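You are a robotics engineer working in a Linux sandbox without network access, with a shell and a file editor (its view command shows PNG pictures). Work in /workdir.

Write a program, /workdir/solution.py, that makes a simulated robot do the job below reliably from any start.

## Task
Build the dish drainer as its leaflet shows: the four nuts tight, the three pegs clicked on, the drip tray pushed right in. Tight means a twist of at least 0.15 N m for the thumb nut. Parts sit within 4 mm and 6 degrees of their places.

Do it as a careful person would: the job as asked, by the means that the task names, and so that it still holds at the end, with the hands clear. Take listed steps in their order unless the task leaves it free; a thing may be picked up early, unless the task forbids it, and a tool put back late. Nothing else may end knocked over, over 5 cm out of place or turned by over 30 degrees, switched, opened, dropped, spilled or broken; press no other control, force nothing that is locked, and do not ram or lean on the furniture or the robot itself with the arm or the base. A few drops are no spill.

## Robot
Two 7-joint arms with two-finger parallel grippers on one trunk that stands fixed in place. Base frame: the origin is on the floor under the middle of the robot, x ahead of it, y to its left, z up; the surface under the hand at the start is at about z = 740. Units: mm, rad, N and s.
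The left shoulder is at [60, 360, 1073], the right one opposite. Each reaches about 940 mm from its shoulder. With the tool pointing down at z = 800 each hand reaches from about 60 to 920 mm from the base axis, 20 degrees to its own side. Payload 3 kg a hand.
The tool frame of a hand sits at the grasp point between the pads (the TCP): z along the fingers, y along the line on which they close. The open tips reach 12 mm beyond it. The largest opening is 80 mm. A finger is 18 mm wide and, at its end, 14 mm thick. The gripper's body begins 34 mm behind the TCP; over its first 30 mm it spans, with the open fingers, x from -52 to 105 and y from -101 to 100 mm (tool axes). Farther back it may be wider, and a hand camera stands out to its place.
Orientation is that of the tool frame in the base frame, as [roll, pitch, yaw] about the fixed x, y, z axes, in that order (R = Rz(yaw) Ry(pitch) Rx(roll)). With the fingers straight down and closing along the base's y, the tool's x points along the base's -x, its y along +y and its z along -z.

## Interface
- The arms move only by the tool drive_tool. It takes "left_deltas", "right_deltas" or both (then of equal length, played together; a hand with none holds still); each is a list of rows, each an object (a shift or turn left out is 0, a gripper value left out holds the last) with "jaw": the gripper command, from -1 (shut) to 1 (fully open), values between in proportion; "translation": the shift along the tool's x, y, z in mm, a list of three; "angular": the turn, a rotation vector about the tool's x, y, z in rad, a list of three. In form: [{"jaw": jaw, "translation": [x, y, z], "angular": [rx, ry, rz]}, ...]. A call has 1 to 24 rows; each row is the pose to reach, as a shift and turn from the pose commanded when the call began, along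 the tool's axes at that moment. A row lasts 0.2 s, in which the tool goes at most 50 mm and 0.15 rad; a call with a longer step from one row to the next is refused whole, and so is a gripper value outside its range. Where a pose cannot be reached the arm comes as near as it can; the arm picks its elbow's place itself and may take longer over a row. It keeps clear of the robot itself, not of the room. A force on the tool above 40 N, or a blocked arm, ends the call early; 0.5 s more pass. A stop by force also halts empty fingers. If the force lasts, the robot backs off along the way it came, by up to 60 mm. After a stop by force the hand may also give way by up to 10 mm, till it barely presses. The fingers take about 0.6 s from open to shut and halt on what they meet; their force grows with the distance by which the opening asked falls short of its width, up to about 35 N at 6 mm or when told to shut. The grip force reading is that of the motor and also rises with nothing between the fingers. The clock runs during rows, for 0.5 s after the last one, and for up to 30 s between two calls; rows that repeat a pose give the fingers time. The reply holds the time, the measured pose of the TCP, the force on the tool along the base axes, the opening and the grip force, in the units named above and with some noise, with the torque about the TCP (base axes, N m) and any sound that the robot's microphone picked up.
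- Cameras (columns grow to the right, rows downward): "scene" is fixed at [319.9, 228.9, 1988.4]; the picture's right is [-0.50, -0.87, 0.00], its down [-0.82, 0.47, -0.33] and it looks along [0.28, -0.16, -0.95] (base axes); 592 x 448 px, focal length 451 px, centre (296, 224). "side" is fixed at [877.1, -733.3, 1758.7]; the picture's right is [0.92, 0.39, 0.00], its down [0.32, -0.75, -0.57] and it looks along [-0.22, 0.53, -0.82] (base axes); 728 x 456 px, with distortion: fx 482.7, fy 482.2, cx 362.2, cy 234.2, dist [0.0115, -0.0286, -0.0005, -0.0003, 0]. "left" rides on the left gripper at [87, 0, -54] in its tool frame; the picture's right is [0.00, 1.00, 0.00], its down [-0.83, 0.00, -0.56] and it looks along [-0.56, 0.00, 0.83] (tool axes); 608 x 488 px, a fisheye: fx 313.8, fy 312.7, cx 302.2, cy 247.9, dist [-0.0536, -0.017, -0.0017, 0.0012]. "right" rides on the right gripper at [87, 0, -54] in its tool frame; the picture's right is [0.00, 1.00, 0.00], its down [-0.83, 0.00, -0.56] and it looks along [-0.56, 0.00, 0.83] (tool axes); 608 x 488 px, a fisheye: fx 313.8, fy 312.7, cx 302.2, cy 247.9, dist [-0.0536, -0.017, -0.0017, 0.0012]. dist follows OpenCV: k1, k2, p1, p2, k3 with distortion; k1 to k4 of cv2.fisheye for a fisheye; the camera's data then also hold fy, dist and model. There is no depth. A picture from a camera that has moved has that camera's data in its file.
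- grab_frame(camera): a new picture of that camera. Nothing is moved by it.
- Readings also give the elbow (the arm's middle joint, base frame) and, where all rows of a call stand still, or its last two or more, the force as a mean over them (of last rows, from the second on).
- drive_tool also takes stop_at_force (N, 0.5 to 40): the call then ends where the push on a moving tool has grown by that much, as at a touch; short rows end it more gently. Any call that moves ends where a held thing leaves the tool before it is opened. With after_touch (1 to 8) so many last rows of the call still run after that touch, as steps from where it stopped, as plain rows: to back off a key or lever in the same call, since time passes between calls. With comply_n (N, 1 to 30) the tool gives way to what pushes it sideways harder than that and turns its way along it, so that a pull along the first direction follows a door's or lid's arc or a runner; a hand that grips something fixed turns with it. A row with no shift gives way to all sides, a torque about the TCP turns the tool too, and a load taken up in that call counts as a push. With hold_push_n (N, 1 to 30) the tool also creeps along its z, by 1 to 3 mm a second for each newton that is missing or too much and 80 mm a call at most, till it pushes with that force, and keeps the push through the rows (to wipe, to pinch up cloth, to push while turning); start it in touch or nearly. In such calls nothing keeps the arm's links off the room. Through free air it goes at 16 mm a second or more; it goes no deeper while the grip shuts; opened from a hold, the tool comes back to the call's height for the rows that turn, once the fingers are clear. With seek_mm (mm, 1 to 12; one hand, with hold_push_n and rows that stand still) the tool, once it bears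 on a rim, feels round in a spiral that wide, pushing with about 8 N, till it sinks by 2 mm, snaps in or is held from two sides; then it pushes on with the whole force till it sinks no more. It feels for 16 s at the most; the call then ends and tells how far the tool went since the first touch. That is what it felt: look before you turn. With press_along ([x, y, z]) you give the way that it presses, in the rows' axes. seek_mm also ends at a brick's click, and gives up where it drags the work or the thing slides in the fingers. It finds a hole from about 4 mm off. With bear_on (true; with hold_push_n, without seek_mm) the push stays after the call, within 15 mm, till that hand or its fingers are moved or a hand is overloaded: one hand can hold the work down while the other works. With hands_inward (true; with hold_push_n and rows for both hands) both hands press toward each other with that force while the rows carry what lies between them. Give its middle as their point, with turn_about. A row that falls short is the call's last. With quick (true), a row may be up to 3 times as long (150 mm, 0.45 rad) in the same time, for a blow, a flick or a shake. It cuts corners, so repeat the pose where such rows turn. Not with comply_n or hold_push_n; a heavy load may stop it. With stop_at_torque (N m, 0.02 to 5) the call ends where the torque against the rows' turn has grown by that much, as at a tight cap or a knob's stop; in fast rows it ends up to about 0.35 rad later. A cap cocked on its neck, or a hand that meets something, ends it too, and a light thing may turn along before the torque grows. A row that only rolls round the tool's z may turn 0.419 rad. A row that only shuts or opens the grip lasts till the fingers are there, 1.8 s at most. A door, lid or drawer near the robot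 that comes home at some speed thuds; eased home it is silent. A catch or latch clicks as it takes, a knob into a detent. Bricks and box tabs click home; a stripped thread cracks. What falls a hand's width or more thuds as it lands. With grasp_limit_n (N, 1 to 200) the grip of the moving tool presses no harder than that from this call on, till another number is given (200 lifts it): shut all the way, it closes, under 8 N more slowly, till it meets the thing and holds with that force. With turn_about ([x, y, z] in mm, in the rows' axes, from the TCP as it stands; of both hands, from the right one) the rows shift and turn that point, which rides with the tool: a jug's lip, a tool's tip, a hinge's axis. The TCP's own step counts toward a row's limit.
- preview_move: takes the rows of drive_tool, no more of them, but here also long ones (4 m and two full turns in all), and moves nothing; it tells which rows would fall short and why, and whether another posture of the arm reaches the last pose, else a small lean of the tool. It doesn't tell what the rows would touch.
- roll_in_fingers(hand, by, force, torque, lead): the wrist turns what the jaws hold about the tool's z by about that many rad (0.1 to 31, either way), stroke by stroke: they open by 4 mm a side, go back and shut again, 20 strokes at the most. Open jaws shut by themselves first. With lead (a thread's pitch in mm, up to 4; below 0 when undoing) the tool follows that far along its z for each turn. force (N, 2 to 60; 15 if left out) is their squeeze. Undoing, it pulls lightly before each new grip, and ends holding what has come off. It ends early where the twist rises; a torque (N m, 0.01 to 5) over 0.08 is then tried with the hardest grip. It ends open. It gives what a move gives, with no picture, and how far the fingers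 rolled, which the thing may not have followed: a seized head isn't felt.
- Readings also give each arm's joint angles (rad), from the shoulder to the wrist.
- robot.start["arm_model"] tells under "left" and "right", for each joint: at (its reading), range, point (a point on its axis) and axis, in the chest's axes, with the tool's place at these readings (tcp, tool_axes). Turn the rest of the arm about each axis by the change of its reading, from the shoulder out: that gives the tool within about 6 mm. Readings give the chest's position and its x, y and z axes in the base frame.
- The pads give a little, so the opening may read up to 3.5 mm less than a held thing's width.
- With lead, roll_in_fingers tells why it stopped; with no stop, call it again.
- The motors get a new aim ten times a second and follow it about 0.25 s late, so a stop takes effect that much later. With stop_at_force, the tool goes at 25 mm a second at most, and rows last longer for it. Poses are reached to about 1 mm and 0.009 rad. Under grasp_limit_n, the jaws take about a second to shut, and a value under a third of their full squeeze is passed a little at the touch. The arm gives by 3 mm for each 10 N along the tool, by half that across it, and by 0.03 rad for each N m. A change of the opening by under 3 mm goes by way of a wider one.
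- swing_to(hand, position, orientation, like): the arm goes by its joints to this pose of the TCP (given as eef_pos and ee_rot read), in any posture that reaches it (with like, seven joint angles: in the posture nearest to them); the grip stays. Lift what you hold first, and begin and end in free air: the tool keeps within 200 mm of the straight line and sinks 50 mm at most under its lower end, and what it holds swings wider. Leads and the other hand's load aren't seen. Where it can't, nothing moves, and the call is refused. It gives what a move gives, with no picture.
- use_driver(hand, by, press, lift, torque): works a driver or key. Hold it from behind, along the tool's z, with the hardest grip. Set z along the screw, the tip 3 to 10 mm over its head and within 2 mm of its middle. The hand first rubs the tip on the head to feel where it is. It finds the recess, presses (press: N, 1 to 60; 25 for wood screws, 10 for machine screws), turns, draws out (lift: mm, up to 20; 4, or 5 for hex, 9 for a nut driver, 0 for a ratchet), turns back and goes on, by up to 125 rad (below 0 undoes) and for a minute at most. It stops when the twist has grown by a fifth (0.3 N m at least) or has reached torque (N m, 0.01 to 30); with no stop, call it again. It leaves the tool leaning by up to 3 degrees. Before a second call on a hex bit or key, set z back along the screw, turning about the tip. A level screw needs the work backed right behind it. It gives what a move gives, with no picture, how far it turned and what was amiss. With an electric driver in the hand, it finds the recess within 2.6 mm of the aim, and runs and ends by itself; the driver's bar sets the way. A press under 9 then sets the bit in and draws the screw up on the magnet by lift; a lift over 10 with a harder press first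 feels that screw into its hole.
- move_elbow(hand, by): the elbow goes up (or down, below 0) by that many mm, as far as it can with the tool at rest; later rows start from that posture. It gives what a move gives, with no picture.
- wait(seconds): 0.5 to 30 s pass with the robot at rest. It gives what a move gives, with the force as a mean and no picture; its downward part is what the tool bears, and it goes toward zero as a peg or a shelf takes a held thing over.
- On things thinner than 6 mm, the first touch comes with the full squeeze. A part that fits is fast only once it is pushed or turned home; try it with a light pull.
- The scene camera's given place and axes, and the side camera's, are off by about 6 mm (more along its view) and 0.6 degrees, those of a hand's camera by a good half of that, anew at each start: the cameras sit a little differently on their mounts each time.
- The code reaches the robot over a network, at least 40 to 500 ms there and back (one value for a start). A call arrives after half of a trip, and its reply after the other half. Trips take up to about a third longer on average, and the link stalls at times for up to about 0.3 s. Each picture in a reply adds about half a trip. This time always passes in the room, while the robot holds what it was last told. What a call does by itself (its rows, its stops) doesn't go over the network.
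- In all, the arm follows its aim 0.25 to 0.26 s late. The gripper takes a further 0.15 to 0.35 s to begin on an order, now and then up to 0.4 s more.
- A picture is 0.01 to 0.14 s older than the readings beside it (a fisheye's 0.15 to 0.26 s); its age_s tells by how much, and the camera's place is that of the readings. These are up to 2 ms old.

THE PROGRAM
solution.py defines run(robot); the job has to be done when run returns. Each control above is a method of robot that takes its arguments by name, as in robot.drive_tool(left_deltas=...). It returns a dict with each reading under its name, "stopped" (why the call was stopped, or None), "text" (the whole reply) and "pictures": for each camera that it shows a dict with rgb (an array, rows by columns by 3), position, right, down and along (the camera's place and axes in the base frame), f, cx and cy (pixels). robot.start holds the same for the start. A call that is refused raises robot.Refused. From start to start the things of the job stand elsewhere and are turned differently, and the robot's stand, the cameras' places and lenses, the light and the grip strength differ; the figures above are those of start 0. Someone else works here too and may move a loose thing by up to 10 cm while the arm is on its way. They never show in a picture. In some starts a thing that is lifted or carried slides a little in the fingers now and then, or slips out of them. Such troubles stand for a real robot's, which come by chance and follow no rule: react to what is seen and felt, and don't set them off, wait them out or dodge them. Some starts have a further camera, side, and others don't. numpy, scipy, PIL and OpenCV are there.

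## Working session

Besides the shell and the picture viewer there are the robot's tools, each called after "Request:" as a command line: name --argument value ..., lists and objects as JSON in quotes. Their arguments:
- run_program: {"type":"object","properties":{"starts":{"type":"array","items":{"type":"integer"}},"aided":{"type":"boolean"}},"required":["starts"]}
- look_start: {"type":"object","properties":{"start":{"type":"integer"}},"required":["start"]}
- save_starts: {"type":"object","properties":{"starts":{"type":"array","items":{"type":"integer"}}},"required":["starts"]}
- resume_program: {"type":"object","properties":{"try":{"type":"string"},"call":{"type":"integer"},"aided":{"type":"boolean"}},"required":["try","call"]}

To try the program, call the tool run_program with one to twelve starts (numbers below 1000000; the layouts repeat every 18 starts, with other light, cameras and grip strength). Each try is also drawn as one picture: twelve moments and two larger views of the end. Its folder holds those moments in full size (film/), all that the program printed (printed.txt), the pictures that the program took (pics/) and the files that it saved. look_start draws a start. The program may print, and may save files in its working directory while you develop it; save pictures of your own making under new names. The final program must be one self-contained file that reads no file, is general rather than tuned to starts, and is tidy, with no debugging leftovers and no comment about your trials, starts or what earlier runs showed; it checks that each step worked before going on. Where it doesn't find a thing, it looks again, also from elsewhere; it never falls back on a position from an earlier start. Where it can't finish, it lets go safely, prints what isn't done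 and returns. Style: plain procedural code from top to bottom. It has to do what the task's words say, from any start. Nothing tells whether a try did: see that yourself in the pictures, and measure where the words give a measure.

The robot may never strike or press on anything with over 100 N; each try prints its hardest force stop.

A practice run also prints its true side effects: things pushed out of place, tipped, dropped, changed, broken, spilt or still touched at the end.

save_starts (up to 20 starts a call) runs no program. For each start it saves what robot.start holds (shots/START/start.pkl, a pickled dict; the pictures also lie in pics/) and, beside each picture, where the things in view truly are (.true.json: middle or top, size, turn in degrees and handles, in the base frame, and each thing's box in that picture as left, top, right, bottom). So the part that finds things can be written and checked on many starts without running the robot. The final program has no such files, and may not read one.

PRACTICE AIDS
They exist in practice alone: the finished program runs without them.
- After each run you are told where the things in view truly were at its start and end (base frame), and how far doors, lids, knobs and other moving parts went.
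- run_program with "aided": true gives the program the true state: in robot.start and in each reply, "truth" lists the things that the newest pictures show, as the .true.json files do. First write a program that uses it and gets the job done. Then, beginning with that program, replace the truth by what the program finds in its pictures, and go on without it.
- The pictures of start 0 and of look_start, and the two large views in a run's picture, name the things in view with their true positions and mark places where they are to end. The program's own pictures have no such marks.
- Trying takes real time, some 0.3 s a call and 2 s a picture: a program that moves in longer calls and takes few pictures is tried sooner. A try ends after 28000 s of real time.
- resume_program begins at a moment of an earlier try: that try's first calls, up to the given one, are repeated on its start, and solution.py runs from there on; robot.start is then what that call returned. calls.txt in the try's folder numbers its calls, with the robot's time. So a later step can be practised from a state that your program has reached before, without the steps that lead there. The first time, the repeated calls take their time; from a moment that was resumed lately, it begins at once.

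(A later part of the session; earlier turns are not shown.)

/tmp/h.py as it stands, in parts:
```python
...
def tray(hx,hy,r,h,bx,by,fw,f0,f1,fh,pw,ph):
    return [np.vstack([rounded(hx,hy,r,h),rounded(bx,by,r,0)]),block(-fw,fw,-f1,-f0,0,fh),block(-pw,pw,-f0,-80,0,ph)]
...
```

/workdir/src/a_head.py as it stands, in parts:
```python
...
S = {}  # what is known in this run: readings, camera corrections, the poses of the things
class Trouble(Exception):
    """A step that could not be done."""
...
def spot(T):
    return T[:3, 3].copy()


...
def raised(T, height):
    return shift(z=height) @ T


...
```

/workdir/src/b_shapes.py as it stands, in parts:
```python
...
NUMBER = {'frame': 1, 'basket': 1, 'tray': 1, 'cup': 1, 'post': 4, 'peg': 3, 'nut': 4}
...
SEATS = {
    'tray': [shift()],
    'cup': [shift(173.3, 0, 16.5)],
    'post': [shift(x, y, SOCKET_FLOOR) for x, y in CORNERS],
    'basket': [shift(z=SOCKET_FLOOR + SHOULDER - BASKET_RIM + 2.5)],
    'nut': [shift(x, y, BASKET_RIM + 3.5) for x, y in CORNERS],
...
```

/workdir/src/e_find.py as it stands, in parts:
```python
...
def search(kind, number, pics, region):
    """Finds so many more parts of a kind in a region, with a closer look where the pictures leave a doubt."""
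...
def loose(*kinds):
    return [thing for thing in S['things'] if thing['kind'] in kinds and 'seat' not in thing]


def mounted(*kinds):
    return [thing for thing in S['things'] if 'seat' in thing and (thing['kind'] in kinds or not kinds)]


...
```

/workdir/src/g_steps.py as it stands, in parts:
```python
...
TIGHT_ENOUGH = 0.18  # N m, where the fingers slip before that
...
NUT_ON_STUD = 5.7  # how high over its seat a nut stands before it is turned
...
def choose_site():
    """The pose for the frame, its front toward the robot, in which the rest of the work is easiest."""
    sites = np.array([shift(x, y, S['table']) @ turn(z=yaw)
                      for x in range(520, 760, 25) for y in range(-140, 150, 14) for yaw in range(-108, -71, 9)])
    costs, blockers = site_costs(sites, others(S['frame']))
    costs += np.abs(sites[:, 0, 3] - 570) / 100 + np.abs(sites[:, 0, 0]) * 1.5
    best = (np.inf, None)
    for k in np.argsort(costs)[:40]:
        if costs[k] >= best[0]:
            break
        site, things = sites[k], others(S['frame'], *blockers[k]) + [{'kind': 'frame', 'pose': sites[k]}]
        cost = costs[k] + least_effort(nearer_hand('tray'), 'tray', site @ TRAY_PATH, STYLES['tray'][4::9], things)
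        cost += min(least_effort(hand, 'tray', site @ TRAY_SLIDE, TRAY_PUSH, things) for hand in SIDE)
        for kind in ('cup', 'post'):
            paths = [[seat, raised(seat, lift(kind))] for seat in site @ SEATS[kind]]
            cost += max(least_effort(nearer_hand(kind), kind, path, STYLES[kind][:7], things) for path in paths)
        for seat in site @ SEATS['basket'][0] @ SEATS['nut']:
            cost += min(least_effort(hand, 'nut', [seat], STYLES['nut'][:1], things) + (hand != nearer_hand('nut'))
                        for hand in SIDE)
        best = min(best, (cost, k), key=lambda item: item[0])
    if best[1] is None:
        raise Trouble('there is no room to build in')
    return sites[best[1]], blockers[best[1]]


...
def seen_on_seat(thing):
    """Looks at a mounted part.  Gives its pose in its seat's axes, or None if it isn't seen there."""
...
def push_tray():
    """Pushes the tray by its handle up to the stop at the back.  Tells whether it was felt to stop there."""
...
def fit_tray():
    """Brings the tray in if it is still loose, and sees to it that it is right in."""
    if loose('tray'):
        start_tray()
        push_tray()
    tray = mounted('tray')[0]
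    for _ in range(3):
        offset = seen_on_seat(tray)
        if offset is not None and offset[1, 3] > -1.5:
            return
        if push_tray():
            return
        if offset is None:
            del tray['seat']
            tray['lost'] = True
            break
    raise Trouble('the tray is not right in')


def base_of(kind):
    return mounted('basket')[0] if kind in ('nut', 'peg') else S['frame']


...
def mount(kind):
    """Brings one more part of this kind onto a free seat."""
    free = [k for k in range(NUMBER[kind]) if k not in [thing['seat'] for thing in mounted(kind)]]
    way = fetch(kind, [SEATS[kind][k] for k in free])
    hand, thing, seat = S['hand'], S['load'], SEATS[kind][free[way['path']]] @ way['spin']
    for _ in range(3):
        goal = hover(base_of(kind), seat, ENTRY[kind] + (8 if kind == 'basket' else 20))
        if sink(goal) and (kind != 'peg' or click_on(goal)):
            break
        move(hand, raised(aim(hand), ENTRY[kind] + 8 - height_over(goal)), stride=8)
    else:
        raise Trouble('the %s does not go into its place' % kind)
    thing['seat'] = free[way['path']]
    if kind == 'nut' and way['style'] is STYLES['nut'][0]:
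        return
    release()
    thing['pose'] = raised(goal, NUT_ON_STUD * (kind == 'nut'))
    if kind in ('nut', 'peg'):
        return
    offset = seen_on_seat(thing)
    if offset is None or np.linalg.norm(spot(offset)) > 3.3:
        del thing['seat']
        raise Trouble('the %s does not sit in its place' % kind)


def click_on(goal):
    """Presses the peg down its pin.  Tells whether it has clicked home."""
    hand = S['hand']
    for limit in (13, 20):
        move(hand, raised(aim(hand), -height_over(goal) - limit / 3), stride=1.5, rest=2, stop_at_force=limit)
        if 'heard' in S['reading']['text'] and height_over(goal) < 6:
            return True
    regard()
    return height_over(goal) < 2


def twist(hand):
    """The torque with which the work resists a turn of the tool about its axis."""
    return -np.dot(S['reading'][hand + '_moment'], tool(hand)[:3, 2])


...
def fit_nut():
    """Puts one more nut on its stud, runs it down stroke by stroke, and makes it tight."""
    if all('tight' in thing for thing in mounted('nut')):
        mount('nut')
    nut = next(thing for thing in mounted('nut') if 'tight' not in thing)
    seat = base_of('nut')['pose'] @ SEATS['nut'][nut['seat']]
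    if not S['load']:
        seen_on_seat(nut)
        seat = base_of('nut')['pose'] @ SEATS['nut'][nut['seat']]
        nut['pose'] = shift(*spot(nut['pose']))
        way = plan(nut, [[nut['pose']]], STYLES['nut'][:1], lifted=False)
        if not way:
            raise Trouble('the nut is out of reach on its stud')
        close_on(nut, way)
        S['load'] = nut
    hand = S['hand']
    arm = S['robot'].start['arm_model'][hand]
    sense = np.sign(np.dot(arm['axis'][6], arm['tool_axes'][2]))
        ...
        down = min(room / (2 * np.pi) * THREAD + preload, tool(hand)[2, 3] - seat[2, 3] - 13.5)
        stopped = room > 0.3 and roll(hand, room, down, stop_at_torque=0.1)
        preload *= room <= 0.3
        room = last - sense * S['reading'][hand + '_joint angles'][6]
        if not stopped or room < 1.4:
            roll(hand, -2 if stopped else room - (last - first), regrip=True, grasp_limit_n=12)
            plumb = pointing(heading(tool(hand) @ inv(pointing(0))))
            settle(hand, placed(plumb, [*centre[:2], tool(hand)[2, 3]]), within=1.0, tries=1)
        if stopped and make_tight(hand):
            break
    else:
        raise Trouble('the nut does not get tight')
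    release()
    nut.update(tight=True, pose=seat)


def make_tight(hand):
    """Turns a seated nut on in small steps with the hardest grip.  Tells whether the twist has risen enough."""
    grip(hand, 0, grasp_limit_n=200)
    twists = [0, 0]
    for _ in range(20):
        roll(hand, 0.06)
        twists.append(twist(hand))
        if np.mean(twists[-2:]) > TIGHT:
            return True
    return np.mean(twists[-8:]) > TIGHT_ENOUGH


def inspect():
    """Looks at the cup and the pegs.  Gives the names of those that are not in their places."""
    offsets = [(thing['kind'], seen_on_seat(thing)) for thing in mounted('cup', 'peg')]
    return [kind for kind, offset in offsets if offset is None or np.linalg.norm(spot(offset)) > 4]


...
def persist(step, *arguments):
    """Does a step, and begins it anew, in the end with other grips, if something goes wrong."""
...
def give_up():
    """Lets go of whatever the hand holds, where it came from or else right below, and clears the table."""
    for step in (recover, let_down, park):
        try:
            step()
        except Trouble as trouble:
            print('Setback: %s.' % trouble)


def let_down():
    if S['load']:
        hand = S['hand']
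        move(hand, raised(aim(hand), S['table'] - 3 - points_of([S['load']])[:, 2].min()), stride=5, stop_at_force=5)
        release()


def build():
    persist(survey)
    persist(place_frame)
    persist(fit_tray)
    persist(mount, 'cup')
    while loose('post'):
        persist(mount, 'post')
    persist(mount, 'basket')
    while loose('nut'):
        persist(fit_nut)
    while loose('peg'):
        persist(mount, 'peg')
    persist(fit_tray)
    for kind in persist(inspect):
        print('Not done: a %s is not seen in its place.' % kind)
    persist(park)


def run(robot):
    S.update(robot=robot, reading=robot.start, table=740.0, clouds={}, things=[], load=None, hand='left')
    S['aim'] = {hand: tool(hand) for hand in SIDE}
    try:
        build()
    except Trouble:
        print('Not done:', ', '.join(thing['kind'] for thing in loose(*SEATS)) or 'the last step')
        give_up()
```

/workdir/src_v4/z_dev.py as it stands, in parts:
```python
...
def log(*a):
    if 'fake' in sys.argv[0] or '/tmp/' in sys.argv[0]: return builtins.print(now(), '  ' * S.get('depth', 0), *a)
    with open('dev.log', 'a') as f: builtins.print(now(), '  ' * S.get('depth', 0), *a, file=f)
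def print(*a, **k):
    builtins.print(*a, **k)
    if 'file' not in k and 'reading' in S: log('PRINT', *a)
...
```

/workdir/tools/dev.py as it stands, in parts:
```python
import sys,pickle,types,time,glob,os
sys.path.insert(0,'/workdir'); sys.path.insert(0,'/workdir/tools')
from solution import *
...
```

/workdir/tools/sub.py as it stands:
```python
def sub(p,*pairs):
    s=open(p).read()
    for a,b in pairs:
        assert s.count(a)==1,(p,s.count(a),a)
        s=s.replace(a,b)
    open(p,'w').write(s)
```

```bash
cd /workdir; python3 - <<'E'
import re,glob,numpy as np
for f in sorted(glob.glob('runs/029*/calls.log')+glob.glob('runs/030*/calls.log')):
    out=[]
    for h in 'lr':
        m=[float(re.search(r"M \[([^\]]*)\]",l).group(1).split(',')[2]) for l in open(f) if 'travel<views' in l and ' drive_tool %s '%h in l]
        out.append('%s %.3f±%.3f'%(h,np.mean(m),np.std(m)))
    print(f[5:16],*out)
E
```

```text
029_start24 l -0.006±0.021 r -0.001±0.022
029_start36 l 0.001±0.021 r 0.002±0.020
029_start37 l 0.003±0.019 r -0.000±0.021
029_start38 l 0.002±0.027 r -0.003±0.022
029_start39 l -0.001±0.020 r -0.003±0.018
029_start40 l -0.003±0.017 r -0.000±0.022
029_start41 l 0.003±0.019 r -0.001±0.019
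029_start43 l 0.002±0.017 r 0.005±0.019
029_start44 l 0.001±0.021 r 0.004±0.022
029_start46 l -0.000±0.018 r -0.002±0.022
029_start48 l -0.003±0.022 r -0.000±0.021
029_start51 l 0.000±0.019 r -0.001±0.020
030_start41 l -0.007±0.022 r 0.002±0.019
030_start44 l 0.007±0.021 r 0.001±0.021
030_start51 l -0.001±0.020 r -0.001±0.019
030_start54 l 0.002±0.018 r -0.001±0.022
030_start55 l -0.004±0.017 r 0.002±0.019
030_start56 l -0.001±0.020 r -0.000±0.021
```

```bash
cd /workdir; cat > /tmp/e1.py <<'E'
import sys; sys.path.insert(0,'/workdir/tools')
from sub import sub
sub('src/g_steps.py',
("""    tray = mounted('tray')[0]
    for _ in range(3):
        offset = seen_on_seat(tray)
        if offset is not None and offset[1, 3] > -1.5:
            return
        if push_tray():
            return
""","""    tray = mounted('tray')[0]
    for _ in range(3):
        offset = seen_on_seat(tray)
        tray['done'] = offset is not None and offset[1, 3] > -1.5 or push_tray()
        if tray['done']:
            return
"""),
("""    thing['pose'] = raised(goal, NUT_ON_STUD * (kind == 'nut'))
    if kind in ('nut', 'peg'):
        return
    offset = seen_on_seat(thing)
    if offset is None or np.linalg.norm(spot(offset)) > 3.3:
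        del thing['seat']
        raise Trouble('the %s does not sit in its place' % kind)
""","""    thing['pose'] = raised(goal, NUT_ON_STUD * (kind == 'nut'))


def next_mounted(kind):
    \"\"\"The part of this kind that is on its seat but not done with; if there is none, one more is mounted.\"\"\"
    if all(thing.get('done') for thing in mounted(kind)):
        mount(kind)
    return next(thing for thing in mounted(kind) if not thing.get('done'))


def fit_part(kind):
    \"\"\"Puts the cup, a post or the basket into its place and looks whether it sits there.\"\"\"
    thing = next_mounted(kind)
    offset = seen_on_seat(thing)
    if offset is None or np.linalg.norm(spot(offset)) > 3.3:
        del thing['seat']
        raise Trouble('the %s does not sit in its place' % kind)
    thing['done'] = True


def fit_peg():
    \"\"\"Clicks one more peg on.\"\"\"
    next_mounted('peg')['done'] = True
"""),
('''    """Brings one more part of this kind onto a free seat."""''','''    """Brings one more part of this kind onto a free seat.  A nut is kept in the fingers if they can turn it so."""'''),
("""    if all('tight' in thing for thing in mounted('nut')):
        mount('nut')
    nut = next(thing for thing in mounted('nut') if 'tight' not in thing)
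    seat = base_of('nut')['pose'] @ SEATS['nut'][nut['seat']]
    if not S['load']:
        seen_on_seat(nut)
        seat = base_of('nut')['pose'] @ SEATS['nut'][nut['seat']]
        nut['pose']""","""    nut = next_mounted('nut')
    if not S['load']:
        seen_on_seat(nut)
        nut['pose']"""),
("""    hand = S['hand']
    arm = S['robot']""","""    hand, seat = S['hand'], base_of('nut')['pose'] @ SEATS['nut'][nut['seat']]
    arm = S['robot']"""),
("""        if stopped and make_tight(hand):
            break
""","""        reached = make_tight(hand) if stopped else 0
        if reached > TIGHT_ENOUGH:
            break
"""),
("    nut.update(tight=True, pose=seat)\n","    nut.update(done=True, pose=seat)\n    print('A nut is tight at %.2f N m.' % reached)\n"),
("Tells whether the twist has risen enough.","Gives the twist that this reaches."),
("""            return True
    return np.mean(twists[-8:]) > TIGHT_ENOUGH
""","""            return np.mean(twists[-2:])
    return np.mean(twists[-8:])
"""),
('''    """Looks at the cup and the pegs.  Gives the names of those that are not in their places."""
    offsets = [(thing['kind'], seen_on_seat(thing)) for thing in mounted('cup', 'peg')]
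    return [kind for kind, offset in offsets if offset is None or np.linalg.norm(spot(offset)) > 4]
''','''    """Looks whether the cup and the pegs are in their places at the end."""
    for thing in mounted('cup', 'peg'):
        offset = seen_on_seat(thing)
        thing['done'] = offset is not None and np.linalg.norm(spot(offset)) < 4
'''),
("    raise Trouble\n","    raise Trouble('the same step has gone wrong again and again')\n"),
("def let_down():\n",'def let_down():\n    """Lowers the load onto what is below it, and lets go."""\n'),
("""    persist(mount, 'cup')
    while loose('post'):
        persist(mount, 'post')
    persist(mount, 'basket')
    while loose('nut'):
        persist(fit_nut)
    while loose('peg'):
        persist(mount, 'peg')
    persist(fit_tray)
    for kind in persist(inspect):
        print('Not done: a %s is not seen in its place.' % kind)
    persist(park)
""","""    for kind in ('cup', 'post', 'basket'):
        for _ in range(NUMBER[kind]):
            persist(fit_part, kind)
    for _ in range(NUMBER['nut']):
        persist(fit_nut)
    for _ in range(NUMBER['peg']):
        persist(fit_peg)
    persist(fit_tray)
    persist(inspect)
    persist(park)


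def report():
    missing = {kind: NUMBER[kind] - sum(bool(thing.get('done')) for thing in mounted(kind)) for kind in SEATS}
    if any(missing.values()):
        print('Not done: %s.' % ', '.join('%d x %s' % (count, kind) for kind, count in missing.items() if count))
    else:
        print('The dish drainer is built.')
"""),
("""    except Trouble:
        print('Not done:', ', '.join(thing['kind'] for thing in loose(*SEATS)) or 'the last step')
        give_up()
""","""    except Exception as trouble:  # whatever has gone wrong, the hand has to let go
        print('Giving up: %s.' % trouble)
        give_up()
    report()
"""),
('"""Lets go of whatever the hand holds, where it came from or else right below, and clears the table."""','"""Lets go of whatever the hand holds, where it came from or else right below, and takes the hand away."""'))
E
python3 /tmp/e1.py; cat >> src/z_dev.py <<'E'
_build0 = build
def build():
    try: _build0()
    except Exception:
        log(traceback.format_exc()); raise
E
./mk.sh /tmp/m0.py; sed -n 1,200p tools/fake.py | head -70; export OMP_NUM_THREADS=1; (python3 tools/fake.py 0 > /tmp/f0.txt 2>&1 & python3 tools/fake.py 10 > /tmp/f1.txt 2>&1; wait); tail -n 6 /tmp/f0.txt /tmp/f1.txt; rm -f calls.log state_*.pkl shot_*.pkl dev.log
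```

```text
"""kinematic dry run of the planner"""
from dev import *
import solution as sol
class Fake:
    class Refused(Exception): pass
    def __init__(s):
        s.start=dict(START0); s.r={k:v for k,v in START0.items() if k!='pictures'}; s.T={h:tool(h,START0) for h in SIDE}; s.total=0; s.narrow=0
    def drive_tool(s,**k):
        h=L if 'left_deltas' in k else R; rows=k[h+'_deltas']; r=s.r=dict(s.r); assert 1<=len(rows)<=24
        pt,pa=np.zeros(3),np.zeros(3)
        for row in rows:
            t,a=np.array(row.get('translation',[0,0,0])),np.array(row.get('angular',[0,0,0]))
            d=(Rotation.from_rotvec(pa).inv()*Rotation.from_rotvec(a)).magnitude()
            assert np.linalg.norm(t-pt)<=50 and d<=(0.419 if not a[:2].any() else 0.15),(t-pt,d)
            pt,pa=t,a
            if 'jaw' in row: r[h+'_gripper_width']=max((row['jaw']+1)*40,s.narrow if row['jaw']==-1 else 0)
        s.T[h]=s.T[h]@placed(turn(*np.degrees(a)),t); q,play=postures(h,[s.T[h]])
        if play[0]<0.0: print('   PLAY',h,pp(s.T[h]),play,q)
        r[h+'_eef_pos']=spot(s.T[h]).tolist(); r[h+'_ee_rot']=Rotation.from_matrix(s.T[h][:3,:3]).as_euler('xyz').tolist(); r[h+'_joint angles']=q[0].tolist()
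        r[h+'_elbow']=forward(h,q)[1][0,3].tolist(); r['time_s']+=len(rows)*0.2+0.9; r['stopped']=None; r['text']='heard: snap' if k.get('stop_at_force')==13 else ''
        if k.get('stop_at_force')==3: r['stopped']='force on the tool changed'
        r[h+'_moment']=[0,0,0.3*(r[h+'_gripper_width']>20)]
        if 'stop_at_torque' in k:
            s.total+=a[2]
            if s.total>38: s.total=0; r['stopped']='torque grew'
        return r
def dry(st):
    pics,things=calibrated(st,'survey','calib'); rob=Fake()
    S.update(robot=rob,reading=rob.r,things=things,frame=things[0],load=None,hand=L,lowest=740,floors=np.zeros(GRID.shape[:2]),aim={h:tool(h,START0) for h in SIDE},calls=0)
    map_table(pics)
    note_holders()
    for t in loose('nut','peg'): t['pose']=shift(*spot(t['pose']))
    for k,T in pickle.load(open('tools/fine.pkl','rb'))[st]: things[k]['pose']=T
    sol.survey=lambda:None
    sol.persist(place_frame); fast=os.environ.get('ONLY')
    sol.place_frame=lambda:None
    build()
LYING={'nut':40,'peg':100}
sol.picture=lambda h:{'tool':tool(h)}; sol.unhidden=lambda p,t:p; sol.agreement=lambda *a,**k:1.0; _fit=sol.fit; sol.fit=lambda pics,kind,T,*a,**k:_fit(pics,kind,T,*a,**k) if 'board' in kind else T
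sol.pose_near=lambda pics,kind,T,*a:(T,1.0)
sol.views=lambda *a,**k:[None]
_c=sol.close_on
def co(t,way): S['robot'].narrow=way['style']['narrow']; _c(t,way)
sol.close_on=co
_l=sol.lower
def lo(goal,entry,limit=4): _l(goal,entry,limit); move(S['hand'],raised(aim(S['hand']),4+5.7*(S['load']['kind']=='nut' and entry>5))); return True
sol.lower=lo
os.chdir('/workdir')
sol.persist=lambda step,*a: (log('==',step.__name__,*a),step(*a))[1] if not S.get('retry') else None
def persist(step,*a):
    log('==',step.__name__,*a); S['tried']=[]
    for k in range(3):
        try: return step(*a)
        except Trouble as e: print('SETBACK',e); sol.recover()
    raise Trouble
sol.persist=persist
_s=sol.seen_on_seat
def ss(t):
    if t['kind']!='tray': t['pose']=base_of(t['kind'])['pose']@SEATS[t['kind']][t['seat']]@shift(z=5*(t['kind']=='nut' and 'tight' not in t))
    return _s(t)
sol.seen_on_seat=ss
if __name__=='__main__':
    for st in map(int,sys.argv[1:]):
        t0=time.time(); print('######',st)
        try: dry(st)
        except Trouble: print('FAILED',st)
        print('###### cpu',time.time()-t0,'sim',S['reading']['time_s'])
==> /tmp/f0.txt <==
    map_table(pics)
    ~~~~~~~~~^^^^^^
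  File "/workdir/solution.py", line 1066, in map_table
    S['neutral'][hand] = np.median(np.concatenate(hues))
    ~^^^^^^^^^^^
KeyError: 'neutral'

==> /tmp/f1.txt <==
    map_table(pics)
    ~~~~~~~~~^^^^^^
  File "/workdir/solution.py", line 1066, in map_table
    S['neutral'][hand] = np.median(np.concatenate(hues))
    ~^^^^^^^^^^^
KeyError: 'neutral'
```

```bash
cd /workdir; sed -i "s/floors=np.zeros(GRID.shape\[:2\]),/floors=np.zeros(GRID.shape[:2]),neutral={},/; s/def lo(goal,entry,limit=4): _l(goal,entry,limit)/def lo(goal,entry): _l(goal,entry)/; s/'tight' not in t/'done' not in t/; s/^    build()/    build(); report()/" tools/fake.py; export OMP_NUM_THREADS=1; (python3 tools/fake.py 0 > /tmp/f0.txt 2>&1 & python3 tools/fake.py 10 > /tmp/f1.txt 2>&1; wait); tail -n 8 /tmp/f0.txt /tmp/f1.txt | cut -c1-200; grep -c SETBACK /tmp/f0.txt /tmp/f1.txt; rm -f calls.log state_*.pkl shot_*.pkl dev.log
```

```text
==> /tmp/f0.txt <==
 856.1 #307  drainer [0. 0. 0.] y0.0 t[0. 0.] 1
 856.1 #307  on seat peg [0. 0. 0.] y0.0 t[0. 0.] 
 856.1 #307  drainer [0. 0. 0.] y0.0 t[0. 0.] 1
 856.1 #307  on seat peg [0. 0. 0.] y0.0 t[0. 0.] 
 856.1 #307  == park
The dish drainer is built.
 861.9 #309  PRINT The dish drainer is built.
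###### cpu 137.747052192688 sim 861.900000000001

==> /tmp/f1.txt <==
 909.4 #326  drainer [0. 0. 0.] y0.0 t[0. 0.] 1
 909.4 #326  on seat peg [0. 0. 0.] y0.0 t[0. 0.] 
 909.4 #326  drainer [0. 0. 0.] y0.0 t[0. 0.] 1
 909.4 #326  on seat peg [0. 0. 0.] y0.0 t[0. 0.] 
 909.4 #326  == park
The dish drainer is built.
 916.0 #328  PRINT The dish drainer is built.
###### cpu 146.70700597763062 sim 916.0000000000008
/tmp/f0.txt:0
/tmp/f1.txt:0
```

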